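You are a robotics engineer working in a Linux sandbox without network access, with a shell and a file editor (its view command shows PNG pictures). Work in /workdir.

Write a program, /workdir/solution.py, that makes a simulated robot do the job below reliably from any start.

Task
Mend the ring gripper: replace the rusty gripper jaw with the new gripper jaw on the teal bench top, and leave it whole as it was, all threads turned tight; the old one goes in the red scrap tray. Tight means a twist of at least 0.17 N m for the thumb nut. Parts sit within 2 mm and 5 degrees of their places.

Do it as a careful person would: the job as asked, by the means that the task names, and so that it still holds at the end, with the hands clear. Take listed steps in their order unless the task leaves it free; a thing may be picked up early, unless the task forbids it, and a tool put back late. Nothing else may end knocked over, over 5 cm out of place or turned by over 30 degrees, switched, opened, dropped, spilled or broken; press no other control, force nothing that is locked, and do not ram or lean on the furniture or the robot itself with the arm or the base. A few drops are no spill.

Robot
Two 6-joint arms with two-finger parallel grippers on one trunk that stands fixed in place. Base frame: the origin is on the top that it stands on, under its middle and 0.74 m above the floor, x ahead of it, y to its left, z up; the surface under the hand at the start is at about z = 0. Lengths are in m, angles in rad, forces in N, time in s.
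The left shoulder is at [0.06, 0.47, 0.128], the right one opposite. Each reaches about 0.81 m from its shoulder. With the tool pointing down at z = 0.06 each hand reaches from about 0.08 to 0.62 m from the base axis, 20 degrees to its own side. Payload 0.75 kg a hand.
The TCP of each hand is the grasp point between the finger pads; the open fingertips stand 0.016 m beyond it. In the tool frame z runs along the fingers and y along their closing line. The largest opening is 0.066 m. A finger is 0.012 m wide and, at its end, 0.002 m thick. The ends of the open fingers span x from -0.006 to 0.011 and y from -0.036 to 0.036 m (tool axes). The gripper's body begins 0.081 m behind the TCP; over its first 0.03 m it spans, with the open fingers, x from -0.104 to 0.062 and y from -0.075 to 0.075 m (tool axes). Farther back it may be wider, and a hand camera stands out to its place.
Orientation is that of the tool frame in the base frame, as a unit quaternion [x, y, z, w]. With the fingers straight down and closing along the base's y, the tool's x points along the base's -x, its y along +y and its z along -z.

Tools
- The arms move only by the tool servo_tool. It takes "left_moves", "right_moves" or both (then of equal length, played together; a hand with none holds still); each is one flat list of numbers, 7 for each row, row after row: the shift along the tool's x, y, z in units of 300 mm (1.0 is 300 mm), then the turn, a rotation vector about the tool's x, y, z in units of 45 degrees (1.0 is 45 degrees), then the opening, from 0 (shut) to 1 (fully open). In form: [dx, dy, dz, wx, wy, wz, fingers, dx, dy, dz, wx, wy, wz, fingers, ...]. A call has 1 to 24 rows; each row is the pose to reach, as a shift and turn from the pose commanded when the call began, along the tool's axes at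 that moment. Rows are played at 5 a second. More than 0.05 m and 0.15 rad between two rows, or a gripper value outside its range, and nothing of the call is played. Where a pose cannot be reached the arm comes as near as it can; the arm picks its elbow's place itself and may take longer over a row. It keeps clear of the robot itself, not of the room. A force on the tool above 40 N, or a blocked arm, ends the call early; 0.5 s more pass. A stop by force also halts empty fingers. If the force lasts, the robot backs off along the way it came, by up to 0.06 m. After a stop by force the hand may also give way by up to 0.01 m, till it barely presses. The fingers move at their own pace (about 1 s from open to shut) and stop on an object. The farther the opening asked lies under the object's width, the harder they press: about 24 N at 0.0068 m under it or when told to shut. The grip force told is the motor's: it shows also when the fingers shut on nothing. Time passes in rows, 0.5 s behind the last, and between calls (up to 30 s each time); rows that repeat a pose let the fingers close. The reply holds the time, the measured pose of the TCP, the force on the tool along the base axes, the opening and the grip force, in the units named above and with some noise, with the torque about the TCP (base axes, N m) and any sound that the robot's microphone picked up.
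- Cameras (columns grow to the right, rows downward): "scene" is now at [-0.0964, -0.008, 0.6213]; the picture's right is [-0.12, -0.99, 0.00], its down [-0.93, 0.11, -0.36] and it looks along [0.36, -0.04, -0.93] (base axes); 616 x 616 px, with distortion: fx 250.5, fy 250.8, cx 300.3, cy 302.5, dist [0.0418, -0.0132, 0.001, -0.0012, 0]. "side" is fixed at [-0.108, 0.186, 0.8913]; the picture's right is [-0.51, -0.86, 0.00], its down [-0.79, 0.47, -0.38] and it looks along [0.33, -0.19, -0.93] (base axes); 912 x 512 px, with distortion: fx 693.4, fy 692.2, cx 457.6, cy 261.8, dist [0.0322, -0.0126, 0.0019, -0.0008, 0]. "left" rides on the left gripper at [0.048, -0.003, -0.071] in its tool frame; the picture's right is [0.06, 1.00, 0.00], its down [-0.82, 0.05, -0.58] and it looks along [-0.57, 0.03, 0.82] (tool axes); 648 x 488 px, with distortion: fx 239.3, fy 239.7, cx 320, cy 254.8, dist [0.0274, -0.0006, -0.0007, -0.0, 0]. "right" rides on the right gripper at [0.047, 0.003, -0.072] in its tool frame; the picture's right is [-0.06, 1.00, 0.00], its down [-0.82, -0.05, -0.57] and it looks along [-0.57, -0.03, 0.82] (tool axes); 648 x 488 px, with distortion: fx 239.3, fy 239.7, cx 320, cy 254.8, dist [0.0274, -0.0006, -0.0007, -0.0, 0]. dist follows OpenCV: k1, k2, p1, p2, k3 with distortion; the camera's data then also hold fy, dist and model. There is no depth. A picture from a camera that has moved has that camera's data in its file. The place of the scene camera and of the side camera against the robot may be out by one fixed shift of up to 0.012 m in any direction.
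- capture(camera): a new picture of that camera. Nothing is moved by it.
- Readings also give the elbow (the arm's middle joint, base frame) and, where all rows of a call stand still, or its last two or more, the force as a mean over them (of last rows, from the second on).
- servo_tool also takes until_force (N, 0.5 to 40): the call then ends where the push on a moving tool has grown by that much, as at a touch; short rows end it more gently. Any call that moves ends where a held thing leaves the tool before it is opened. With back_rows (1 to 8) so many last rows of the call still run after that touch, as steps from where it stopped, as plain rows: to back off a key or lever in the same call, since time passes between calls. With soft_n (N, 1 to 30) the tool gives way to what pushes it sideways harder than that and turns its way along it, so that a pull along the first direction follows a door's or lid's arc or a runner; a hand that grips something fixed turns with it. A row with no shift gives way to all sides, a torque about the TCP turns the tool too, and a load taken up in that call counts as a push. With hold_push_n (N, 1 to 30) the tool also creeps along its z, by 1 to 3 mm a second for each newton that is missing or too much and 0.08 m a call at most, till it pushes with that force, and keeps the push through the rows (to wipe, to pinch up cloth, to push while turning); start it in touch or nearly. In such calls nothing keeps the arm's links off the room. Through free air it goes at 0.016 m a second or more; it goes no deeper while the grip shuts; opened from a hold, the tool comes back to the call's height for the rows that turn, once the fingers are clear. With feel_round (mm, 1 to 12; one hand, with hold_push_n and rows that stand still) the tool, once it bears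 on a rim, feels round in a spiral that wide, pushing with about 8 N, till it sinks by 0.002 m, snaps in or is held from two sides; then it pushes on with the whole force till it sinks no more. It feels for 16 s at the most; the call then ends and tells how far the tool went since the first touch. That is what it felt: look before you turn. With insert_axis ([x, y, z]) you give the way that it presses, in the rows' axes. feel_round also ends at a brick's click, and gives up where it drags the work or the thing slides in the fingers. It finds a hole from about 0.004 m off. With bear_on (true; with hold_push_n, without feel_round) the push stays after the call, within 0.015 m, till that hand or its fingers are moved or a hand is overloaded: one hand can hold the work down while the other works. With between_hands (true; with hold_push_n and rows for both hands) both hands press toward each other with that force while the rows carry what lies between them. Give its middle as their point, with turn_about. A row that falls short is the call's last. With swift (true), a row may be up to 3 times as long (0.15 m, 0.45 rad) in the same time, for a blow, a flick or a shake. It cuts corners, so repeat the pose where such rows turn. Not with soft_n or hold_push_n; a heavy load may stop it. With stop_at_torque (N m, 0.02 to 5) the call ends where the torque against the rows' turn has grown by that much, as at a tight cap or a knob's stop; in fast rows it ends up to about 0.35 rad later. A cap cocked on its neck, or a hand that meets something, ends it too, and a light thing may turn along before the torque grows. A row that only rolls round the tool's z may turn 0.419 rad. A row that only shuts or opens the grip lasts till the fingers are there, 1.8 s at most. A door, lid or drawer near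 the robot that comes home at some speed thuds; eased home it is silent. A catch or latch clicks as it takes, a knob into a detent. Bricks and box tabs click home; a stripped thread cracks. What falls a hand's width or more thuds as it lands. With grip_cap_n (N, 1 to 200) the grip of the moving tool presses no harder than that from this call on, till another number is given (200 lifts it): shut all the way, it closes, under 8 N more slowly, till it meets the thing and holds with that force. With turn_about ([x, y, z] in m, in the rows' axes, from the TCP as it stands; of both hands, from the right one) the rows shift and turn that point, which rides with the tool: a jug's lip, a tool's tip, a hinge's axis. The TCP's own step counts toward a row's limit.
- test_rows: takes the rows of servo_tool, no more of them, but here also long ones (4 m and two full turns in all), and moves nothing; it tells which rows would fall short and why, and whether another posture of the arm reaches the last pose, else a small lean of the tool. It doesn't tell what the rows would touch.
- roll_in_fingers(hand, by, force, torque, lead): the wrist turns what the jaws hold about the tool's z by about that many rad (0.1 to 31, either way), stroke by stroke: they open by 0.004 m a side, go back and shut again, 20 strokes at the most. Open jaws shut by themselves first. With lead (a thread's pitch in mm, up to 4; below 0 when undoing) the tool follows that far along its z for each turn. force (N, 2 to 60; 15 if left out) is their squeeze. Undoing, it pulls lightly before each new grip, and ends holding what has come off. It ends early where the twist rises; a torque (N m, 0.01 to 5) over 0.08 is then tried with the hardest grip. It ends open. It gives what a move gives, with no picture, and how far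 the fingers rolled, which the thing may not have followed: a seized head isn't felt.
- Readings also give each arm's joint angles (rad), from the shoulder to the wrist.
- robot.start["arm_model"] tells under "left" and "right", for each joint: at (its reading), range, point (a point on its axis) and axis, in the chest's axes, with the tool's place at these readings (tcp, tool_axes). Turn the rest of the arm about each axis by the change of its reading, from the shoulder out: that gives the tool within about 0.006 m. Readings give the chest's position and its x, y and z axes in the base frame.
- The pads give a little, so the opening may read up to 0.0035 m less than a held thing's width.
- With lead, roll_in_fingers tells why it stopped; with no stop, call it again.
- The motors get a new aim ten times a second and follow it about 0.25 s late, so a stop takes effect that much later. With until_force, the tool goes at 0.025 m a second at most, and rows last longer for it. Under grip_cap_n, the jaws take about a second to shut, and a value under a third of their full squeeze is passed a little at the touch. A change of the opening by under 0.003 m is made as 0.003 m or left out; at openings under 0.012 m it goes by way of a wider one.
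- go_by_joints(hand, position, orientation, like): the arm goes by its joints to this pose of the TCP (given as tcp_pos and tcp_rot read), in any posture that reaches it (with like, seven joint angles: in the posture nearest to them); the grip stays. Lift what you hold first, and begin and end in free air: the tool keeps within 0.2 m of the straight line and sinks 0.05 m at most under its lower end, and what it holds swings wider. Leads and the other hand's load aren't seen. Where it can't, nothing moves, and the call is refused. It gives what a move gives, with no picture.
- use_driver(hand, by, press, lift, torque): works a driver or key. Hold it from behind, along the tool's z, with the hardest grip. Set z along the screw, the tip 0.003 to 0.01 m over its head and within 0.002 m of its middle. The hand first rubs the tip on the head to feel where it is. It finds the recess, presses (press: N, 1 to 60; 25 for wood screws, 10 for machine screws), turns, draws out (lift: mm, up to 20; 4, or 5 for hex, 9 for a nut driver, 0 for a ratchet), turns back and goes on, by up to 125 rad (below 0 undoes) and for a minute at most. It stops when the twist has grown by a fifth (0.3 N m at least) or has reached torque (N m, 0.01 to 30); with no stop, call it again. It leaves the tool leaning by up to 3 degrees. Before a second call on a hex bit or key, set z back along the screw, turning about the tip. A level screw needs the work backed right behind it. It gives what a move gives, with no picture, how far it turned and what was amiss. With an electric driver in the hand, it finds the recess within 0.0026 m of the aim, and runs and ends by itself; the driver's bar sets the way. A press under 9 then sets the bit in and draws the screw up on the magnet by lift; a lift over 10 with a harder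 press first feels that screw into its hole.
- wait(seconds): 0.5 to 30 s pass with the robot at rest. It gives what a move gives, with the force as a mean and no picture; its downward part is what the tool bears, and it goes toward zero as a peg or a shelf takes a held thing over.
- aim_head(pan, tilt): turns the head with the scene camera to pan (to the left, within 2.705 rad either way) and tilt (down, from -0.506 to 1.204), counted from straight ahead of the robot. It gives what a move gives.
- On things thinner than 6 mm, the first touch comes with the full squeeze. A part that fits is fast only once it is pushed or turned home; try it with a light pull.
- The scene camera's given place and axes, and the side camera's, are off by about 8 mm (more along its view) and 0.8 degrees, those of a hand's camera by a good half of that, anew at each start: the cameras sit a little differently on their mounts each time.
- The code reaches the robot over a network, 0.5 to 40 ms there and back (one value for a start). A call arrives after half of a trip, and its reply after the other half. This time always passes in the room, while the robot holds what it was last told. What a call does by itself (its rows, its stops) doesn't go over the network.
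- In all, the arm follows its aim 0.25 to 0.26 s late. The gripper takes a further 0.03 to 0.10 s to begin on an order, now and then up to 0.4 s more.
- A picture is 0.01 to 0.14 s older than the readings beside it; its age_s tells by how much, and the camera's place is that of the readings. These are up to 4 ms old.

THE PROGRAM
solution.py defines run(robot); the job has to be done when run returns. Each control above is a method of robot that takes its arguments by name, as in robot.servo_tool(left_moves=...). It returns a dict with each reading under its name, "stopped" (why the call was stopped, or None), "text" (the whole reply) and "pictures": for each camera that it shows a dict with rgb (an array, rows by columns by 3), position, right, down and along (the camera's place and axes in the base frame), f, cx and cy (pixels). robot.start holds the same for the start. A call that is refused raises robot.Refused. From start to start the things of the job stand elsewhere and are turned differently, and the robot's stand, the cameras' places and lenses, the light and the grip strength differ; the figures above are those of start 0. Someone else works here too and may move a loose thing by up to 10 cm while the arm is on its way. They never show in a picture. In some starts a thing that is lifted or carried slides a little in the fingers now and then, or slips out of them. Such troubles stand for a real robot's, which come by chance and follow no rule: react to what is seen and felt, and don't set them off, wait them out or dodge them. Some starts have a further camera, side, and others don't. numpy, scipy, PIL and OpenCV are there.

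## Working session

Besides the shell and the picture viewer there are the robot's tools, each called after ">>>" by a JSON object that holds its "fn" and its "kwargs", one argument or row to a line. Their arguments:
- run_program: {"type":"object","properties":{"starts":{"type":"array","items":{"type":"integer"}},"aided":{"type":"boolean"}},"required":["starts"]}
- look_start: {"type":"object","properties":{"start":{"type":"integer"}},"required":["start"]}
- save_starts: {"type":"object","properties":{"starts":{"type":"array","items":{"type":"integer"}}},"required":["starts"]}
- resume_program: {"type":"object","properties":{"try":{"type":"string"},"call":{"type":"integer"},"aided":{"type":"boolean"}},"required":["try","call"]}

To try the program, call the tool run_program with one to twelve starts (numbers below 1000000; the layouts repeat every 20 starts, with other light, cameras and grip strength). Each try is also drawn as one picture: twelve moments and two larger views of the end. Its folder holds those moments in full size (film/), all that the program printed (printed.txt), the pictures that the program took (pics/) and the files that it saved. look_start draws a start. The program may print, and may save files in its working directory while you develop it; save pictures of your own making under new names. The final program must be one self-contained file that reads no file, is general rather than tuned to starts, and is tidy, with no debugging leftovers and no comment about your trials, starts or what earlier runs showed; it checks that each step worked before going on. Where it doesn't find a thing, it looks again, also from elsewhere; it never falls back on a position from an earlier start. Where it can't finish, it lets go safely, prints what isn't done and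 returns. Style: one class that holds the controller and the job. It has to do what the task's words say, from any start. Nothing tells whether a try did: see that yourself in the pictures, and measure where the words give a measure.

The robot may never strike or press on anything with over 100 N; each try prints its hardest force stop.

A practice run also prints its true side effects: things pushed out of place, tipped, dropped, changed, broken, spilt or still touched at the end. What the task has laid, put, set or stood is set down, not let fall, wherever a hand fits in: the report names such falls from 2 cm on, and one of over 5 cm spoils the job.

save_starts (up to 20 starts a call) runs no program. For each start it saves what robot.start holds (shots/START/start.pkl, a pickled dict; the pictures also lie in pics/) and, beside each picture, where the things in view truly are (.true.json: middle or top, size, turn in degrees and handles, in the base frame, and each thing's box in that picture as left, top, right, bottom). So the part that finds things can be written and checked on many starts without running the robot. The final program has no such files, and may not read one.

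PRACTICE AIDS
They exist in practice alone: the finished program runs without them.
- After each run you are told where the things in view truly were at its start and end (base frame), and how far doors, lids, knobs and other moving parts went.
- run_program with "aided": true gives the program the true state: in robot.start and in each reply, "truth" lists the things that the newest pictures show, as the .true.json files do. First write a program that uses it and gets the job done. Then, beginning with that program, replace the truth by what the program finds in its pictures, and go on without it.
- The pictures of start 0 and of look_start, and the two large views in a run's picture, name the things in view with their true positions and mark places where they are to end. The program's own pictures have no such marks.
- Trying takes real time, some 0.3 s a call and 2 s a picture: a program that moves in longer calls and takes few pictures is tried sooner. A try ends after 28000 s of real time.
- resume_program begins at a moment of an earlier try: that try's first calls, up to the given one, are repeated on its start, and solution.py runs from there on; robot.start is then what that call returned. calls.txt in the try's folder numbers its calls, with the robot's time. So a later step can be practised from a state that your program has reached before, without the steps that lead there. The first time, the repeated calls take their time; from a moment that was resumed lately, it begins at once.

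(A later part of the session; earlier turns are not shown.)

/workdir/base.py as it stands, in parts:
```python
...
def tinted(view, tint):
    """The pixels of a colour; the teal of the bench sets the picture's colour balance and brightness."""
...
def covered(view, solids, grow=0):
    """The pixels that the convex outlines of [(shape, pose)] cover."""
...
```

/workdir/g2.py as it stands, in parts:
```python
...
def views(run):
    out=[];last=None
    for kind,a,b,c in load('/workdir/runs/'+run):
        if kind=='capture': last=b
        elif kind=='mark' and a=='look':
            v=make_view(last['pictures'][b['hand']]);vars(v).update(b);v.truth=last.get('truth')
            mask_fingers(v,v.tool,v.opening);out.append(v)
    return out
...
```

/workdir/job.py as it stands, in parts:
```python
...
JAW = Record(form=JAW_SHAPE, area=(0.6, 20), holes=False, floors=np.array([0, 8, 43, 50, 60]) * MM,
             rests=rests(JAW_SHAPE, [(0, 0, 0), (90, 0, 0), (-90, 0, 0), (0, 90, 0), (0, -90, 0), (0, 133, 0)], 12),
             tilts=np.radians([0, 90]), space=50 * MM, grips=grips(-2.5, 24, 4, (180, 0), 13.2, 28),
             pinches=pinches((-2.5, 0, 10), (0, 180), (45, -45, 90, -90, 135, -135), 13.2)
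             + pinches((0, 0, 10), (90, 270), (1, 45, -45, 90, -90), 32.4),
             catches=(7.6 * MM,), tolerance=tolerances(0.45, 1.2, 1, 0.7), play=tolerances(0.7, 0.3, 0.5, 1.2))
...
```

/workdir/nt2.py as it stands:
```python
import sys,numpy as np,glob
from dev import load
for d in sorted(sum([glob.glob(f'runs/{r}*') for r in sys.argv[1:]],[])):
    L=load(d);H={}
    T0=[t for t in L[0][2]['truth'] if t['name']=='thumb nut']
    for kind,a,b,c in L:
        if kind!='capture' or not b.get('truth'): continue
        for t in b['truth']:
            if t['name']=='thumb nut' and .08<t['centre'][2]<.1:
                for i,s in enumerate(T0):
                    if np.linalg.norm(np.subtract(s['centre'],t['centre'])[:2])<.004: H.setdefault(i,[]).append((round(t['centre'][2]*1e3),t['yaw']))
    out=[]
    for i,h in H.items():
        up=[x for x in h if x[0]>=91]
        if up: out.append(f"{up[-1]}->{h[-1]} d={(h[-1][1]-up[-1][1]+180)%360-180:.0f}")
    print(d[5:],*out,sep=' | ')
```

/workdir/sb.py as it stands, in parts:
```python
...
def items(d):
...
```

```bash
cd /workdir && sed -n 1240,1720p job.py
```

```text
        def places():
            if part.pose is not None:
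                yield part.pose[:3, 3] * (1, 1, 0)
                yield from self.sightings(view, part)[:2] if view else ()
            if not self.arm.load:
                self.travel(self.parking())
            yield from self.sightings(self.scene_view(), part)[:4]
            yield from placed(self.fixture, circle(0, 0, 0, 80 * MM, 6)[:, :3])
            yield from itertools.product((0.3, 0.12, -0.03), (0.3, 0.15, 0, -0.15, -0.3), (0,))

        part.state, view = 'lost', None
        for place in map(np.array, places()):
            if self.viewpoint(place):
                view = self.visit(place, part.misses * 70 * DEG if part.misses else None)
                if self.discover(view, part):
                    return
        part.decoys = []
        raise Trouble(f'the {part.name} is nowhere to be seen')

    def rule_out(self, part):
        """Has the next search pass over what was taken for a loose part."""
        if part.state == 'loose':
            part.state = 'lost'
            part.decoys.append(part.pose)

    def viewpoint(self, place, facing=None):
        """An arm and a pose of its hand from which the camera sees place past the fingers, or None."""
        for arm in sorted(self.arms, key=lambda arm: arm is not self.arm)[:1 if self.arm.load else 2]:
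            way, balls = place[:2] - arm.points[0, :2], hand_balls(FULL_OPENING, arm.load)
            yaws = np.radians([0, 45, -45, 90, -90, 135, -135, 180])
            yaws += np.arctan2(way[1], way[0]) if facing is None else facing
            for back, yaw in itertools.product((-0.02, 0.02) if arm.load else (0.02, -0.03, 0.09), yaws):
                tool = pointing_down(place, yaw) @ frame((back, 0, 0))
                tool = raised(tool, balls, max(self.level(), place[2] + HOVER))
                eye, target = placed(inv(self.fixture), [placed(tool, arm.mount[:3, 3]), place + (0, 0, 10 * MM)])
                in_view = norm(target[:2]) < 60 * MM or not hidden(target[None], eye, BODY)[0]
                if in_view and self.access(arm, tool, balls, None) > 3 * MARGIN:
                    return arm, tool
        return None

    def visit(self, place, facing=None):
        found = self.viewpoint(place, facing)
        if not found:
            raise Trouble('no hand gets near enough for a look')
        self.use(found[0])
        self.travel(found[1])
        if not self.arm.load:
            self.set_fingers(FULL_OPENING)
        return self.look()

    def sightings(self, view, part):
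        """Places where the view shows a patch of a thing's colour that is no other known thing."""
        alike = [(other.kind.form, other.pose) for other in self.things
                 if other is not part and other.state != 'lost' and (other.tint == part.tint or part.tint == 'steel')]
        alike += self.furniture + [(BODY, self.fixture)] if part.tint == 'steel' else self.furniture[4:]
        return patches(view, tinted(view, part.tint) & ~covered(view, alike, 3), part.kind.area, 15 * MM)

    def discover(self, view, part):
        """Fits a thing, in each way it can lie, to the patches of its colour, to where it was last and to its seat."""
        kind, eye, others, places = part.kind, view.pose[:3, 3], self.solids(part), []
        rays = [(place - eye) / (place[2] - eye[2]) for place in self.sightings(view, part)[:3]]
        last = [] if part.pose is None else [centre_of(kind.form, part.pose)]
        by_seat = bool(last) and self.over_seat(part, frame(last[0]), 40 * MM)
        if by_seat and kind is JAW and part.tint == 'steel':
            last += list(last[0] + circle(0, 0, 0, 28 * MM, 6)[:, :3])
        for floor in kind.floors:
            spots = [eye + ray * (floor + 15 * MM - eye[2]) for ray in rays] + last
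            places += [(*spot[:2], floor) for spot in spots
                       if floor == 0 or room(frame((*spot[:2], floor)), np.zeros((1, 4)), others) < 15 * MM]
        yaw, fits = yaw_of(part.pose) if kind.holes else 0, []
        ways = [[standing(*place, yaw) @ pose for pose in poses] for place in places for poses in kind.rests]
        if by_seat:
            ways += [[self.fixture @ part.seat @ frame((0, 0, rise * MM), turn) for rise in (2, 8)] for turn in ASKEW]
        for poses in ways:
            fit = best_fit(view, [(kind.form, SAME)], poses, self.doubt_about(poses[0], 6 * MM, 8 * DEG), others,
                           50 if kind.holes else 24, 3)
            if fit.count and self.may_be(view, part, fit.pose):
                fits.append(fit)
        return bool(fits) and self.accept(view, self.refine(view, part, max(fits, key=merit), 60 * DEG), part)

    def follow(self, view, part):
        """Measures a thing that is about where it was."""
        shapes, others = [(part.kind.form, SAME)], self.solids(part)
        doubt = self.doubt_about(part.pose, 3 * MM, 4 * DEG)
        fit = max(fit_pose(view, shapes, part.pose, doubt, others),
                  best_fit(view, shapes, [part.pose], doubt, others, 25), key=merit)
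        return self.accept(view, self.refine(view, part, fit, 12 * DEG), part)

    def refine(self, view, part, fit, yaw_span):
        """Tries whether a poorly fitting thing rather leans, or lies higher or lower, and finds a flange's yaw."""
        form, others = part.kind.form, self.solids(part)
        centre = frame(centre_of(form, SAME))
        for _ in range(3):
            if part.kind.holes:
                fit = match_holes(view, form, fit, self.doubt_about(fit.pose, 3 * MM, 4 * DEG), others, yaw_span)
            if fit.share > 0.74 or part.kind is TRAY:
                break
            guesses = [lifted(fit.pose @ centre @ frame(turn=tilt) @ inv(centre), rise * MM)
                       for tilt in [(0, 0, 0), *ASKEW] for rise in (-5, 0, 5)]
            rival = best_fit(view, [(form, SAME)], guesses, spread(3 * MM, 4 * DEG), others, 30, 8)
            if better(fit, rival, 0.06) is fit:
                break
            fit = rival
        return fit

    def doubt_about(self, pose, shift, yaw):
        """What stands upright stands truly so; what has fallen over may lean on something."""
        tilt = 0.7 * DEG if min(tilt_of(pose), np.pi - tilt_of(pose)) < 3 * DEG else 4 * DEG
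        return spread((shift, shift, 2 * MM), (tilt, tilt, yaw))

    def may_be(self, view, part, pose):
        """Tells that a pose is not within a solid, a decoy's or a like thing's; a lost thing must show its colour."""
        form = part.kind.form
        corners = placed(inv(self.fixture) @ pose, form.corners)
        taken = part.decoys + [other.pose for other in self.things
                               if other.kind is part.kind and other is not part and other.state != 'lost']
        colour = tinted(view, part.tint)[covered(view, [(form, pose)]) & ~view.blind]
        return corners[:, 2].min() > -7 * MM and distance_to(BODY, corners).min() > -11 * MM \
            and all(norm(centre_of(form, pose) - centre_of(form, other)) > 12 * MM for other in taken) \
            and (part.state != 'lost' or colour.sum() > PURITY[part.tint] * colour.size)

    def accept(self, view, fit, part):
        least = 25 if part.state == 'lost' else 16
        if fit.share < 0.58 or fit.count < least or not self.may_be(view, part, fit.pose):
            return False
        part.pose = fit.pose
        if part.state == 'lost':
            part.state = 'loose'
        return True

    def confirm(self, view, part):
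        """Makes sure that a thing is still where the hand expects it."""
        if part.state == 'home':
            if not view.located:
                raise Trouble('the ring gripper does not show in the picture')
        elif not self.follow(view, part):
            part.state = 'lost'
            self.discover(view, part)
            raise Trouble(f'the {part.name} is not where it was')

    # ---- Room -----------------------------------------------------------------------------------
    def assembly(self):
        return [(BODY, SAME)] + [(part.kind.form, part.seat) for part in self.things if part.state == 'home']

    def solids(self, without=None):
        return [(BODY, self.fixture)] + [(part.kind.form, part.pose) for part in self.things
                                         if part is not without and part.state != 'lost']

    def level(self):
        """The height at which things can be carried over all that stands on the bench."""
        return OVERHEAD + max(placed(pose, form.corners)[:, 2].max() for form, pose in self.solids(self.arm.load))

    def access(self, arm, tool, balls, part):
        """The room that an arm keeps, from all but the part it deals with, as it comes straight down to this pose."""
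        if -tool[2, 2] < np.cos(LEAN) or abs(tool[2, 1]) > np.sin(SLANT) \
                or not REACH[0] < norm(tool[:2, 3] - arm.points[0, :2]) < REACH[1]:
            return -1.0
        top = raised(tool, balls, self.level())
        if angles_for(arm, tool, 0.1) is None or angles_for(arm, top, 0.1) is None:
            return -1.0
        made_for_it = part is None or self.over_seat(part, tool @ pointing_down((0, 0, 0), 0), 12 * MM)
        solids = self.furniture + ([] if made_for_it else self.solids(part))
        return min(room(lifted(tool, height), balls, solids) for height in np.linspace(0, top[2, 3] - tool[2, 3], 3))

    def over_seat(self, part, pose, distance):
        """Tells whether a pose is about upright and within this distance of the plumb line through the part's seat."""
        return part.seat is not None and tilt_of(pose) < 15 * DEG \
            and norm(pose[:2, 3] - (self.fixture @ part.seat)[:2, 3]) < distance

    def parking(self):
        return pointing_down((0.24, 0.96 * self.arm.points[0, 1], 0.29), 0)

    # ---- Readings and calibration ---------------------------------------------------------------
    def make_arm(self, hand):
        start = self.robot.start
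        model = start['arm_model'][hand]
        chest, tool = frame(start['chest position']), frame(model['tcp'])
        chest[:3, :3], tool[:3, :3] = np.transpose(start['chest axes']), np.transpose(model['tool_axes'])
        rest = frame((chest @ tool)[:3, 3], turn_of(chest @ tool))
        axes = np.array(model['axis'])[JOINTS] @ chest[:3, :3].T
        errors = np.r_[np.radians([1, 1, 1, 2.5, 2.5, 2.5]),                      # offsets of the joints,
                       np.array([8, 8, 2]) * MM, np.radians([0.2, 0.2, 1.5]),     # pose of the arm's base,
                       [0.7 * MM] * 3, [0.3 * DEG] * 3]                           # and of the camera on the hand
        return Record(hand=hand, axes=axes / norm(axes, axis=1, keepdims=True), rest_pose=rest,
                      points=placed(chest, np.array(model['point'])[JOINTS]), rest_angles=np.array(model['at'])[JOINTS],
                      limits=np.array(model['range'])[JOINTS],
                      mount=inv(rest) @ make_view(start['pictures'][hand]).pose, mount_known=False, demand=0.92,
                      offsets=np.zeros(6), base=SAME, shift=SAME, doubt=np.diag(errors ** 2), lessons=[],
                      sag=np.zeros(6), friction=FRICTION, grip=1.0, load=None)

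    def read(self, reply):
        for arm in self.arms:
            x, y, z, w = reply[arm.hand + '_tcp_rot']
            sine = norm((x, y, z))
            pose = frame(reply[arm.hand + '_tcp_pos'], np.array((x, y, z)) * 2 * np.arctan2(sine, w) / max(sine, 1e-9))
            encoders = np.array(reply[arm.hand + '_joint angles'])[JOINTS]
            angles = inverse(arm, pose, encoders)
            arm.angles = encoders if angles is None or np.abs(angles - encoders).max() > 0.03 else angles
            arm.opening = reply[arm.hand + '_width']
            if arm.load:
                arm.load.pose = true_tool(arm, arm.angles) @ arm.load.held
        return reply

    def tool(self):
        return true_tool(self.arm, self.arm.angles)

    def use(self, arm):
        """Makes arm the working one, parks the other, and calibrates it if that is still to do."""
        if arm is not self.arm:
            self.travel(self.parking())
            self.arm = arm
        if len(arm.lessons) < 3:
            self.calibrate()

    def calibrate(self):
        """Looks at the ring gripper from several sides, to learn how far the arm's readings are off."""
        arm, balls = self.arm, hand_balls(FULL_OPENING)
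        way = self.fixture[:2, 3] - arm.points[0, :2]
        toward, way = np.arctan2(way[1], way[0]), way / norm(way)
        self.set_fingers(FULL_OPENING)
        for back, height, turn in ((0.06, 0.19, 0), (0.02, 0.17, 65), (0.02, 0.16, -65), (0.13, 0.15, 0),
                                   (0.09, 0.17, 30), (0.09, 0.17, -30), (0.02, 0.16, 0)):
            places = [self.fixture[:2, 3] - more * way for more in back + np.arange(0, 0.2, 0.02)]
            poses = (pointing_down((*place, height if arm.lessons else 0.19), toward + turn * DEG) for place in places)
            tool = next((pose for pose in poses if self.access(arm, pose, balls, None) > 35 * MM), None)
            if tool is not None and len(arm.lessons) < 4:
                self.travel(tool)
                self.look()
        if len(arm.lessons) < 3:
            raise Trouble(f'the {arm.hand} hand does not make out the ring gripper')

    def look(self):
        """A picture from the working hand; what the hand holds and how it stands to the ring gripper are measured."""
        arm = self.arm
        view = make_view(self.robot.capture(camera=arm.hand)['pictures'][arm.hand])
        if not arm.mount_known:
            self.find_mount(view)
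        view.pose = self.tool() @ arm.mount
        mask_fingers(view, self.tool(), arm.opening)
        if arm.load:
            self.watch_load(view)
        view.located = arm.mount_known and self.locate(view)
        if arm.load:
            arm.load.pose = self.tool() @ arm.load.held
        return view

    def find_mount(self, view):
        """Measures, from the outline of the open fingers, how the camera sits on the hand."""
        arm, view.pose = self.arm, SAME
        fingers, doubt = [(finger_shape(arm.opening), inv(arm.mount))], spread(6 * MM, 0.5 * DEG)
        fit = max((fit_pose(view, fingers, SAME, doubt, (), (8, 5, 3, 2, 2), frame(shift))
                   for shift in itertools.product(np.array([0, -4, 4, -8, 8]) * MM, repeat=3)), key=merit)
        if fit.share > arm.demand:
            arm.mount, arm.mount_known = arm.mount @ inv(fit.pose), True
        arm.demand -= 0.04

    def watch_load(self, view):
        """Measures how the held part sits in the fingers: as it was gripped or slid from there, else swung round."""
        part, tool = self.arm.load, self.tool()
        shapes, others, gripped = [(part.kind.form, SAME)], self.solids(part), tool @ part.gripped
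        hinge = lever(placed(tool, (0, 0, 12 * MM)), gripped[:3, 3])
        doubt = hinge @ spread(np.array([0.2, 0.5, 1]) * MM, np.radians([0.7, 0.8, 1.5]), tool) @ hinge.T
        starts = [lifted(part.pose, -slide * MM) for slide in (0, -3, 3, 6, 9)]
        fits = [fit_pose(view, shapes, lifted(gripped, start[2, 3] - gripped[2, 3]), doubt, others, (4, 3, 2, 2), start)
                for start in starts]
        fit = max(fits, key=lambda fit: merit(fit) - 0.025 * abs(fit.pose[2, 3] - part.pose[2, 3]) / MM)
        if fit.share < 0.62:
            swung = [tool @ frame((0, 0, z * MM), (0, pitch * DEG, 0)) @ part.held
                     for z in range(-8, 21, 2) for pitch in (0, -6, 6, -13, 13)]
            rival = best_fit(view, shapes, swung, spread(1.5 * MM, 1.5 * DEG), others, 14, 10)
            if better(fit, rival, 0.13) is rival:
                fit, part.gripped = rival, inv(tool) @ rival.pose
        if part.kind.holes:
            fit = match_holes(view, part.kind.form, fit, doubt, others, 12 * DEG)
        part.seen = fit.share > 0.52
        if part.seen:
            part.pose, part.held = fit.pose, inv(tool) @ fit.pose

    def locate(self, view):
        """Corrects the pose of a hand's picture by the ring gripper in it, and learns the arm's errors from that."""
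        arm, parts, centre = self.arm, self.assembly(), self.fixture[:3, 3]
        others = [(part.kind.form, part.pose) for part in self.things if part.state not in ('home', 'lost')]
        given, tool = view.pose, inv(arm.shift) @ self.tool()
        view.pose = tool @ arm.mount
        at_tool = lever(tool[:3, 3], centre)
        effect = np.hstack([at_tool @ slope_at(arm), lever(arm.base[:3, 3], centre),
                            lever(view.pose[:3, 3], centre) @ np.kron(np.eye(2), view.pose[:3, :3])])
        doubt = effect @ arm.doubt @ effect.T + at_tool @ spread(0.7 * MM, 0.2 * DEG) @ at_tool.T
        fit = fit_pose(view, parts, self.fixture, doubt, others)
        if len(arm.lessons) < 3 or fit.share < 0.55 or fit.count < 18:
            loose = doubt + spread(3 * MM, 1 * DEG)
            fit = search_widely(view, parts, self.fixture, loose, others)
            if fit.share < 0.55 or fit.count < 60:
                view.pose = given
                return False
            fit = fit_pose(view, parts, self.fixture, doubt, others, (3, 2, 2), fit.pose)
        view.pose = self.fixture @ inv(fit.pose) @ view.pose
        if not arm.load and all(np.abs(arm.angles - angles).max() > 0.08 for angles in arm.lessons):
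            gain = arm.doubt @ effect.T @ inv(doubt)
            change = gain @ gap(self.fixture, self.fixture @ inv(fit.pose) @ self.fixture)
            arm.doubt = arm.doubt - gain @ (doubt - fit.doubt) @ gain.T
            arm.offsets, arm.base = arm.offsets + change[:6], nudged(arm.base, change[6:12])
            arm.mount = arm.mount @ frame(change[12:15], change[15:])
            arm.lessons.append(arm.angles)
        arm.shift = view.pose @ inv(self.tool() @ arm.mount) @ arm.shift
        return True

    # ---- Moving ---------------------------------------------------------------------------------
    def travel(self, goal):
        """Goes up, across at a height that clears the things on the bench, round what is taller, and down to goal."""
        arm = self.arm
        balls, slack = hand_balls(arm.opening, arm.load), 0 if len(arm.lessons) > 1 else 20 * MM
        if norm(gap(self.tool(), goal)[[0, 1, 3, 4, 5]] / (1, 1, 20, 20, 20)) < 6 * MM:
            return self.go(goal)
        up, over = (raised(pose, balls, self.level() + slack) for pose in (self.tool(), goal))
        if up[2, 3] > self.tool()[2, 3] + 3 * MM:
            self.go(up)
        spare, path = -1, None
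        for route in self.routes(over):
            rooms = [room(true_tool(arm, angles), balls, self.furniture) for angles in [arm.angles] + route]
            squeeze = min(rooms) - min(rooms[0], rooms[-1], 3 * MARGIN + slack)
            if squeeze > spare:
                spare, path = squeeze, route
            if spare > -2 * MM:
                break
        if spare < -15 * MM:
            raise Trouble(f'the {arm.hand} hand finds no way to {np.round(goal[:3, 3], 2)}')
        self.run_joints(path)
        if over[2, 3] > goal[2, 3] + 1 * MM:
            self.go(goal)

    def routes(self, goal):
        """Paths of joint angles to goal: the straight one, ever longer detours, and a high one."""
        arm, start = self.arm, self.tool()
        ends = np.array([start[:3, 3], goal[:3, 3]])
        places = BENCH_GRID[::5, ::5].reshape(-1, 3) + (0, 0, ends[:, 2].max())
        places = places[np.abs(norm(places[:, :2] - arm.points[0, :2], axis=1) - np.mean(REACH)) < 0.12]
        places = places[np.argsort(norm(places[:, None] - ends, axis=2).sum(1))[:40]]
        detours = [[frame(place - pose[:3, 3]) @ pose for pose in (start, goal)] for place in places]
        for stops in [[], *detours, [lifted(pose, 0.33 - pose[2, 3]) for pose in (start, goal)]]:
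            path = [arm.angles]
            for stop in stops + [goal]:
                leg = path and straight_path(arm, path[-1], stop)
                path = leg and path + leg
            if path:
                yield path[1:]

    def go(self, goal, pace=30 * MM):
        path = straight_path(self.arm, self.arm.angles, goal)
        if path is None:
            raise Trouble(f'the {self.arm.hand} hand cannot reach {np.round(goal[:3, 3], 2)}')
        self.run_joints(path, pace)

    def lower(self, goal):
        """Goes straight down to goal in short steps, and stops where something is in the way."""
        self.trim(lifted(goal, self.tool()[2, 3] - goal[2, 3]), tolerances(3, 10, 3, 4), tries=3)
        drop = self.tool()[2, 3] - goal[2, 3]
        for height in np.linspace(drop, 0, max(2, int(drop / (12 * MM)) + 2))[1:]:
            step = lifted(goal, height)
            self.go(step, pace=6 * MM)
            if self.tool()[2, 3] > step[2, 3] + 4.5 * MM and self.land(2 * MM):
                self.go(lifted(self.tool(), 10 * MM))
                raise Trouble('something is in the way')

    def trim(self, goal, tolerance, point=(0, 0, 0), tries=4):
        """Brings a point of the tool within tolerance of its place at goal; tells whether it got there."""
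        for attempt in range(tries + 1):
            miss = gap(self.tool() @ frame(point), goal @ frame(point))
            if (np.abs(miss) < tolerance).all():
                return True
            if attempt < tries:
                self.run_joints([self.arm.angles + fine_step(self.arm, miss, tolerance, point)])
        return False

    def dip(self, angles, depth):
        """Lowers the tool from these angles, or raises it, by the shoulder alone: the other joints stay at rest."""
        arm, shoulder = self.arm, np.eye(6)[1]
        turn = -depth / slope_at(arm)[2, 1]
        self.play([angles + arm.sag + shoulder * (turn + np.sign(turn) * arm.friction[1])])

    def land(self, most):
        """Lowers the tool gently, by so much at most; tells whether something has stopped it."""
        angles, height, reach = self.arm.angles, self.tool()[2, 3], abs(slope_at(self.arm)[2, 1])
        for depth in reach * np.arange(0.7 * GIVE, most / reach + 3 * GIVE, 0.45 * GIVE):
            self.dip(angles, depth)
            sunk = height - self.tool()[2, 3]
            if sunk > most or depth - sunk > reach * GIVE * (1 if sunk > 0.7 * MM else 2):
                return sunk <= most
        return True

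    def roll(self, angle, pace=0.401, **options):
        """Turns the wrist anticlockwise, as seen from above; a free turn also shows where the wrist is truly aimed."""
        arm, count = self.arm, max(int(np.ceil(abs(angle) / pace)), 1)
        step = np.eye(6)[5] * angle * np.sign(slope_at(arm)[5, 5])
        reply = self.play([arm.aim + step * (i + 1) / count for i in range(count)], **options)
        if not self.shut() and abs(angle) > 0.1:
            arm.aim, arm.sag[5] = np.r_[arm.aim[:5], arm.angles[5] + np.sign(step[5]) * FRICTION[5]], 0
        return reply

    def let_go(self, opening):
        """Takes the strain off the joints and opens the fingers."""
        arm = self.arm
        self.play([arm.angles + arm.sag])
        arm.load = None
        self.set_fingers(opening)

    def shut(self):
        return self.arm.grip <= SQUEEZE / FULL_OPENING

    def loosen_empty_hand(self):
        if self.shut() and not self.arm.load:
            self.let_go(max(self.arm.opening + 12 * MM, NUT_OPENING))

    def set_fingers(self, opening):
        grip = min(opening / FULL_OPENING, 1.0)
        if grip != self.arm.grip:
            self.arm.grip = grip
            self.play([self.arm.aim] * 2)

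    def run_joints(self, path, pace=30 * MM):
        """Moves through joint angles, leading each moving joint by its friction, and learns that lead."""
        arm, aims, way = self.arm, [], np.zeros(6)
        before, start = arm.angles, arm.aim
        for angles in path:
            way = np.where(np.abs(angles - before) > 3e-4, np.sign(angles - before), way)
            end = np.where(way == 0, start, angles + arm.sag + way * arm.friction)
            aims.append(end)
            before, start = angles, end
        far = np.abs(path[-1] - arm.angles).max() > 0.1
        if fell_short(self.play(aims, pace)):
            return self.check_arrival(true_tool(arm, path[-1]))
        short = np.clip(path[-1] - arm.angles, -0.02, 0.02) * (way != 0)
        sag = arm.sag + short * (0.7 if far else 0.45)
        arm.sag = np.clip(sag, -SAG, SAG)
        arm.aim = arm.aim + arm.sag - sag
        arm.friction = np.clip(arm.friction + way * short * (0.1 if far else 0.25), FRICTION / 2, FRICTION * 1.6)

    def check_arrival(self, goal):
        """Where the robot has held the hand well back from goal, lest it meet the mast, draws it away from there."""
        arm, place = self.arm, self.tool()[:3, 3]
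        if norm(place - goal[:3, 3]) > 10 * MM:
            step = np.linalg.solve(slope_at(arm), np.r_[20 * MM * place[:2] / norm(place[:2]), 2 * MM, 0, 0, 0])
            self.play([arm.angles + step + arm.sag + np.sign(step) * arm.friction], 6 * MM)
            raise Trouble(f'the {arm.hand} hand is held back by the robot itself')

    def play(self, aims, pace=30 * MM, **options):
        """Sends joint aims as rows of the tool's pose, which count from the aim sent last."""
        arm, rows = self.arm, []
        for start, end in zip([arm.aim] + aims, aims):
            count = 1
            if np.any((end - start)[:5]):
                marks = [forward(arm, start + (end - start) * part)[0] for part in np.linspace(0, 1, 4)]
                steps = np.array([gap(a, b) for a, b in zip(marks, marks[1:])])
                shift, turn = norm(steps.reshape(3, 2, 3), axis=2).max(0)
                count = int(3 * max(shift / pace, turn / 0.135)) + 1
            rows += [start + (end - start) * (i + 1) / count for i in range(count)]
        for first in range(0, len(rows), 24):
            back, moves = inv(forward(arm, arm.aim)[0]), []
            for aim in rows[first:first + 24]:
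                step = back @ forward(arm, aim)[0]
                moves += [*(step[:3, 3] / 0.3), *(turn_of(step) / (np.pi / 4)), arm.grip]
            reply = self.read(self.robot.servo_tool(**{arm.hand + '_moves': [float(x) for x in moves]}, **options))
            arm.aim = arm.angles if fell_short(reply) else aim
            self.check_reply(reply)
            if reply['stopped']:
                break
        return reply

    def check_reply(self, reply):
        arm, why = self.arm, reply['stopped'] or ''
        if arm.load and ('left the tool' in why or arm.opening < arm.load.hold.width - arm.load.hold.slack - 2 * MM):
            part, arm.load = arm.load, None
            part.state, part.fallen = 'lost', True
            raise Trouble(f'the {part.name} slipped out of the fingers')
        if why and 'torque grew' not in why:
            raise Trouble(why)


def run(robot):
    RingGripperRepair(robot).run()
```

```bash
cd /workdir && python nt2.py 044; grep -n "find_rust\|look#" runs/044_start128/trace.txt | tail -30 | cut -c1-160; ls runs/044_start128/pics | tail -70 | head -12; cat runs/044_start128/cks.txt
```

```text
044_start124 | (92, 168.0)->(86, 174.0) d=6 | (92, 33.0)->(86, 28.0) d=-5 | (92, 55.0)->(86, 53.0) d=-2
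044_start125
044_start126 | (92, 103.0)->(86, 109.0) d=6 | (92, 41.0)->(86, 39.0) d=-2 | (92, 52.0)->(86, 56.0) d=4
044_start127 | (92, 37.0)->(86, 9.0) d=-28 | (92, 36.0)->(86, 14.0) d=-22 | (92, 11.0)->(86, -3.0) d=-14
044_start128
044_start129 | (92, -111.0)->(86, -107.0) d=4 | (92, 25.0)->(86, 23.0) d=-2 | (92, 30.0)->(86, 28.0) d=-2
044_start130 | (92, -42.0)->(86, -36.0) d=6 | (92, 39.0)->(86, 34.0) d=-5 | (92, -16.0)->(86, -17.0) d=-1
044_start131 | (92, 29.0)->(86, 23.0) d=-6 | (92, 29.0)->(86, 23.0) d=-6 | (92, 13.0)->(86, 20.0) d=7
044_start132 | (92, 40.0)->(86, 40.0) d=0 | (92, 39.0)->(86, 30.0) d=-9 | (92, 43.0)->(86, 46.0) d=3
044_start133 | (92, 69.0)->(86, 67.0) d=-2 | (92, 41.0)->(86, 35.0) d=-6 | (92, 66.0)->(86, 62.0) d=-4
044_start134 | (92, -21.0)->(86, -16.0) d=5 | (92, 87.0)->(86, 86.0) d=-1 | (92, 61.0)->(86, 59.0) d=-2
044_start135 | (92, 25.0)->(86, 26.0) d=1 | (92, -44.0)->(86, -51.0) d=-7 | (92, 34.0)->(86, 29.0) d=-5
384: 510  728.0 > find_rust
387: 512  729.8   look#70 loc=True 0.77/516 corr [-0.4 -0.2  0.1  0.1  0.1  0.1]
390: 514  732.9   look#71 loc=True 0.80/535 corr [-0.1  0.  -0.1 -0.1  0.  -0.1]
393: 517  743.3   look#72 loc=True 0.76/493 corr [ 0.2 -0.   0.4 -0.1 -0.1  0.1]
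396: 519  748.1   look#73 loc=True 0.84/559 corr [ 0.1 -0.1 -0.3  0.1 -0.  -0.1]
398: 519  748.1 > find_rust
401: 521  750.0   look#74 loc=True 0.79/525 corr [ 0.2  0.1 -0.1 -0.  -0.1  0.1]
404: 523  753.0   look#75 loc=True 0.82/537 corr [-0.1  0.3  0.2  0.   0.1 -0.1]
407: 526  763.4   look#76 loc=True 0.76/492 corr [-0.2 -0.5  0.  -0.1 -0.   0.1]
410: 528  768.3   look#77 loc=True 0.84/542 corr [ 0.4  0.2  0.   0.1 -0.  -0.1]
412: 528  768.3 > find_rust
415: 530  770.2   look#78 loc=True 0.79/530 corr [ 0.   0.   0.1 -0.   0.   0.1]
418: 532  773.3   look#79 loc=True 0.82/551 corr [-0.3  0.  -0.3 -0.   0.  -0. ]
421: 535  783.6   look#80 loc=True 0.78/507 corr [-0.  -0.3  0.5 -0.1  0.1  0.1]
424: 537  788.4   look#81 loc=True 0.81/539 corr [ 0.3  0.2 -0.1  0.  -0.1 -0. ]
426: 537  788.4 > find_rust
429: 539  790.3   look#82 loc=True 0.78/509 corr [-0.  -0.  -0.1  0.1  0.  -0. ]
432: 541  793.3   look#83 loc=True 0.80/539 corr [-0.1  0.  -0.1  0.1  0.1 -0.1]
435: 544  803.5   look#84 loc=True 0.77/507 corr [-0.1  0.   0.4 -0.2 -0.2  0. ]
438: 546  808.4   look#85 loc=True 0.81/533 corr [ 0.3  0.1 -0.4  0.1 -0.1 -0.1]
440: 546  808.4 > find_rust
443: 548  810.2   look#86 loc=True 0.79/519 corr [0.  0.  0.3 0.1 0.1 0.1]
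446: 550  813.3   look#87 loc=True 0.81/533 corr [-0.2  0.1 -0.2 -0.1  0.1 -0. ]
449: 553  823.5   look#88 loc=True 0.77/511 corr [-0.2 -0.1  0.5 -0.1  0.  -0. ]
452: 555  828.4   look#89 loc=True 0.82/546 corr [ 0.4 -0.1 -0.2  0.1 -0.1 -0. ]
454: 555  828.4 > find_rust
457: 557  830.2   look#90 loc=True 0.81/531 corr [-0.2 -0.2  0.1 -0.  -0.   0.1]
460: 559  833.3   look#91 loc=True 0.82/535 corr [-0.4  0.3 -0.2 -0.   0.1 -0.1]
463: 562  843.5   look#92 loc=True 0.75/507 corr [ 0.3 -0.   0.4 -0.1  0.   0.1]
466: 564  848.4   look#93 loc=True 0.81/534 corr [ 0.1 -0.  -0.2  0.1  0.  -0. ]
538_left.json
538_left.png
541_left.json
541_left.png
543_left.json
543_left.png
545_left.json
545_left.png
547_left.json
547_left.png
551_left.json
551_left.png
0 find the ring gripper
13 take off the thumb nut 1
93 take off the thumb nut 2
268 take off the thumb nut 3
355 take off the guard ring
386 take off the jaw cover
419 find the rusty jaw
564 get the hands clear
```

```bash
cd /workdir && cat tr.sh ov.py; ./tr.sh 044_start125 "== take off the guard ring" "== take off the jaw cover" 200 | cut -c1-220
```

```text
#!/bin/sh
# tr.sh run from to [lines] [skip]
awk "/$2/,/$3/" runs/$1/trace.txt | grep -v " dip \|> land\|< True\|> follow\|> line_up\|> discover\|> set_down" | sed 's/  */ /g; s/\[ /[/g; s/ \]/]/g; s/-0\. /0 /g' | cut -c1-200 | tail -n +${5:-1} | head -${4:-60}
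"""ov.py run thing half scale cols n..."""
from g2 import *
import sys
run,name,half,s,cols=sys.argv[1:6];V=views(run);ims=[]
K={'jaw':JAW,'nut':NUT,'rin':RING,'cov':COVER}
for n in sys.argv[6:]:
    v=V[int(n)];t=[t for t in v.things if t[0]==name][0];k=[K[x] for x in K if x in name][-1]
    n=int(n);tp=t[2]
    if t[1]!='held' and n+1<len(V): tp=[t for t in V[n+1].things if t[0]==name][0][2] if [t for t in V[n+1].things if t[0]==name][0][1]!='held' else tp
    im=show(v,[(k.form,SAME)],tp,centre_of(k.form,SAME)*1e3,int(half),int(s));cv2.putText(im,str(n),(5,25),0,.9,(0,255,255),2);ims.append(im)
tile(ims,int(cols))
 247 383.3 == take off the guard ring
 247 383.3 > take_off guard ring
 247 383.3 > fetch guard ring
 248 385.6 > travel [249.5 129.7 137.]
 252 395.0 look#19 loc=True 0.87/506 corr [0.3 0. 0.6 -0.1 0. 0.]
 258 400.0 look#20 loc=True 0.83/482 corr [-0.1 0. -0.3 0. -0.1 0.]
 261 404.1 look#21 loc=True 0.70/199 corr [0.1 -0.2 0.2 0. 0 0.]
 load 0.93/144x15 held [2.7 0.2 21.4] tilt [-0.3 0.1] to seat [-0.4 -0.5 23.4 0.1 -0.4 0.1] true-est [0.5 0.5 -0.4] yaw -90.0 tilt 0/0
 261 404.1 > put_aside guard ring
 261 404.1 > travel [39.5 162.5 71.4]
 263 407.9 !! stopped in row 8 (left hand): the held thing left the tool; the commanded pose is now the measured one
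 263 407.9 TROUBLE RuntimeError('the guard ring slipped out of the fingers')
 265 410.0 > take_off guard ring
 265 410.0 > find guard ring
 265 410.0 > visit [73.3 155.6 0.] None
 265 410.0 > travel [72.5 175.6 120.5]
 269 419.3 look#22 loc=True 0.87/72 corr [-0.3 0.5 0.4 0.1 0.2 0.1]
 269 419.3 accept guard ring True 0.98/185 [18.7 -28.9 -86.6 -1.9 -19.4 -41.2] at [-160.1 -1.5 19.3 4.4 -20.7 -79.3] true-est [1. -2.1 -0.7] yaw -168.0 tilt 20/20
 269 419.3 == True 22 calls 33 s
 269 419.3 == take off the jaw cover
```

```bash
cd /workdir && cat g2.py | head -60; python - <<'E'
from g2 import *
V=views('044_start128')
for n in (90,91,92,93):
    v=V[n]
    rust=tinted(v,'rust')
    print(n,[t[0] for t in v.things if 'jaw' in t[0]])
    for t in v.things:
        if t[0]=='jaw':
            m=covered(v,[(JAW.form,t[2])])&~v.blind
            c=v.colours[m]
            print('  ',m.sum(),rust[m].sum(),np.percentile(c,[10,50,90],axis=0).T.round(2).tolist())
im=np.hstack([V[n].rgb for n in (90,92)])
cv2.imwrite('v/m.png',im[...,::-1])
E
```

```text
"""dev: views of a devjob run (with marks), overlays, bundle fit"""
from job import *
from dev import load
np.set_printoptions(suppress=True,precision=2,linewidth=200)
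def views(run):
    out=[];last=None
    for kind,a,b,c in load('/workdir/runs/'+run):
        if kind=='capture': last=b
        elif kind=='mark' and a=='look':
            v=make_view(last['pictures'][b['hand']]);vars(v).update(b);v.truth=last.get('truth')
            mask_fingers(v,v.tool,v.opening);out.append(v)
    return out
def crop(v,pose,centre,half=100,s=4):
    c=pixels(v,placed(pose,np.array([centre])*MM))[0]
    x0,y0=int(c[0]-half),int(c[1]-half)
    M=np.array([[s,0,-(x0-.5)*s-.5],[0,s,-(y0-.5)*s-.5]],float)
    return cv2.warpAffine(np.ascontiguousarray(v.rgb[...,::-1]),M,(2*half*s,2*half*s),flags=cv2.INTER_CUBIC),M
def tile(ims,cols,out='/workdir/v/m.png'):
    while len(ims)%cols: ims.append(np.zeros_like(ims[0]))
    cv2.imwrite(out,np.vstack([np.hstack(ims[i:i+cols]) for i in range(0,len(ims),cols)]))
def show(v,parts,pose,centre,half=100,s=4,blockers=()):
    im,M=crop(v,pose,centre,half,s)
    e=visible_edges(v,parts,pose,blockers)
    if len(e.points):
        off,found=find_edges(v,e,2)
        for u,ok in zip(e.spots@M[:,:2].T+M[:,2],found&(abs(off)<.8)): cv2.circle(im,tuple(u.round().astype(int)),2,(0,255,0) if ok else (255,0,255),-1)
    return im
def bundle(build,P,V,poses,iters=(4,3,2,1.5,1.5),free=None,blockers=None):
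    keys=free or list(P)
    for reach in iters:
        A=[];B=[];form=build(P)
        ders=[]
        for k in keys:
            Q=dict(P);Q[k]+=.001;ders.append(build(Q))
        for i,(v,pose) in enumerate(zip(V,poses)):
            eye=placed(inv(pose),v.pose[:3,3]);E=outline(form,eye)
            pts=placed(pose,E[:,:3]);sp=pixels(v,pts);ok=in_sight(v,sp)&~hidden(E[:,:3],eye,form)
            for f,w in (blockers[i] if blockers else ()):
                ok&=~hidden(placed(inv(w),pts),placed(inv(w),v.pose[:3,3]),f)
            if not ok.any() or any(len(outline(d,eye))!=len(E) for d in ders): continue
            al=pixels(v,pts+1e-4*E[:,3:6]@pose[:3,:3].T)-sp;ac=al[:,::-1]*(-1,1)/norm(al,axis=1,keepdims=True)
            e=Record(points=pts[ok],spots=sp[ok],across=ac[ok],dark=E[ok,6]);off,found=find_edges(v,e,reach)
            J=np.stack([((pixels(v,placed(pose,outline(d,eye)[:,:3]))-sp)*ac).sum(1)[ok]/.001 for d in ders],1)
            A.append(J[found]);B.append(off[found])
        A=np.vstack(A);B=np.concatenate(B);x=np.zeros(len(keys))
        for _ in range(5):
            w=1/(1+((B-A@x)/(reach/4))**2);H=A.T@(A*w[:,None])+np.eye(len(keys))*.3;x=np.linalg.solve(H,A.T@(w*B))
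        for k,d in zip(keys,x): P[k]+=d
    sd=np.sqrt(np.diag(inv(H)))*.5
    print(' '.join(f'{k}={P[k]:.2f}({s:.2f})' for k,s in zip(keys,sd)),'inl',(abs(B-A@x)<.7).mean().round(2),len(B))
    return P
90 ['jaw cover', 'jaw', 'jaw', 'jaw', 'new jaw']
   2583 0 [[-0.31, -0.3, -0.28], [-0.04, -0.02, 0.01], [0.99, 1.61, 1.9]]
   2705 0 [[-0.32, -0.3, -0.28], [-0.03, -0.02, -0.0], [0.88, 1.12, 1.26]]
   1243 0 [[-0.28, -0.03, 0.07], [-0.02, 0.1, 0.19], [0.22, 0.47, 1.09]]
91 ['jaw cover', 'jaw', 'jaw', 'jaw', 'new jaw']
   1441 0 [[-0.37, -0.35, -0.33], [-0.05, -0.03, -0.02], [0.61, 1.51, 2.08]]
   2670 0 [[-0.36, -0.35, -0.33], [-0.05, -0.03, -0.02], [0.88, 1.63, 1.88]]
   2364 0 [[-0.32, -0.05, 0.03], [-0.02, 0.11, 0.19], [0.35, 0.61, 1.79]]
92 ['jaw cover', 'jaw', 'jaw', 'jaw', 'new jaw']
   2424 0 [[-0.33, -0.32, -0.3], [-0.03, -0.01, 0.0], [1.14, 1.67, 1.85]]
   1446 0 [[-0.34, -0.33, -0.01], [-0.03, 0.02, 0.15], [0.64, 1.5, 2.3]]
   2673 0 [[-0.3, -0.01, 0.05], [0.02, 0.14, 0.2], [0.48, 0.66, 2.02]]
93 ['jaw cover', 'jaw', 'jaw', 'jaw', 'new jaw']
   2716 0 [[-0.34, -0.33, -0.31], [-0.04, -0.02, -0.0], [0.96, 1.24, 1.39]]
   2366 0 [[-0.34, -0.32, -0.31], [-0.02, -0.01, 0.0], [0.83, 1.22, 1.47]]
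   1451 0 [[-0.32, -0.05, 0.05], [-0.02, 0.08, 0.19], [0.25, 0.54, 1.1]]
```

View /workdir/v/m.png

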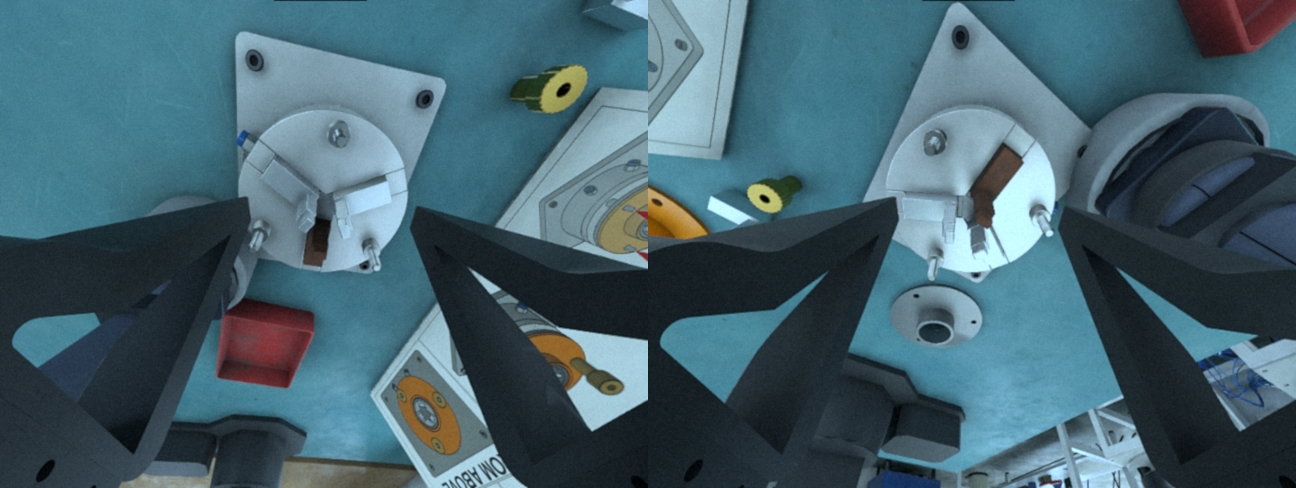

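```bash
cd /workdir && python - <<'E'
from g2 import *
V=views('044_start128')
v=V[90]
red, green, blue = np.moveaxis(cv2.blur(v.rgb, (3, 3)).astype(np.float32) + 8, -1, 0)
C=np.stack([np.log(red / green), np.log(green / blue), green], -1)
for nm,(x,y) in dict(bench=(100,80),bench2=(450,330),steel=(330,90),steel2=(370,160),paper=(560,140),rust=(313,250),finger=(60,260),red=(270,340),brass=(555,80)).items():
    print(nm,v.rgb[y,x],C[y,x].round(2))
b=C[(C[...,0]<-.18)&(np.abs(C[...,1])<.25)]
print(len(b),np.median(b,0))
E
```

```text
bench [ 71 127 146] [ -0.55  -0.13 134.  ]
bench2 [30 45 52] [-0.26 -0.12 65.  ]
steel [119 146 161] [ -0.2   -0.09 153.  ]
steel2 [153 185 204] [ -0.18  -0.1  191.  ]
paper [ 86 109 119] [ -0.22  -0.07 118.  ]
rust [51 45 43] [ 0.16  0.04 51.  ]
finger [28 38 45] [-0.27 -0.12 47.  ]
red [132  55  61] [ 0.78 -0.09 64.  ]
brass [174 178 102] [ -0.02   0.52 182.  ]
287595 [ -0.29  -0.13 121.  ]
```

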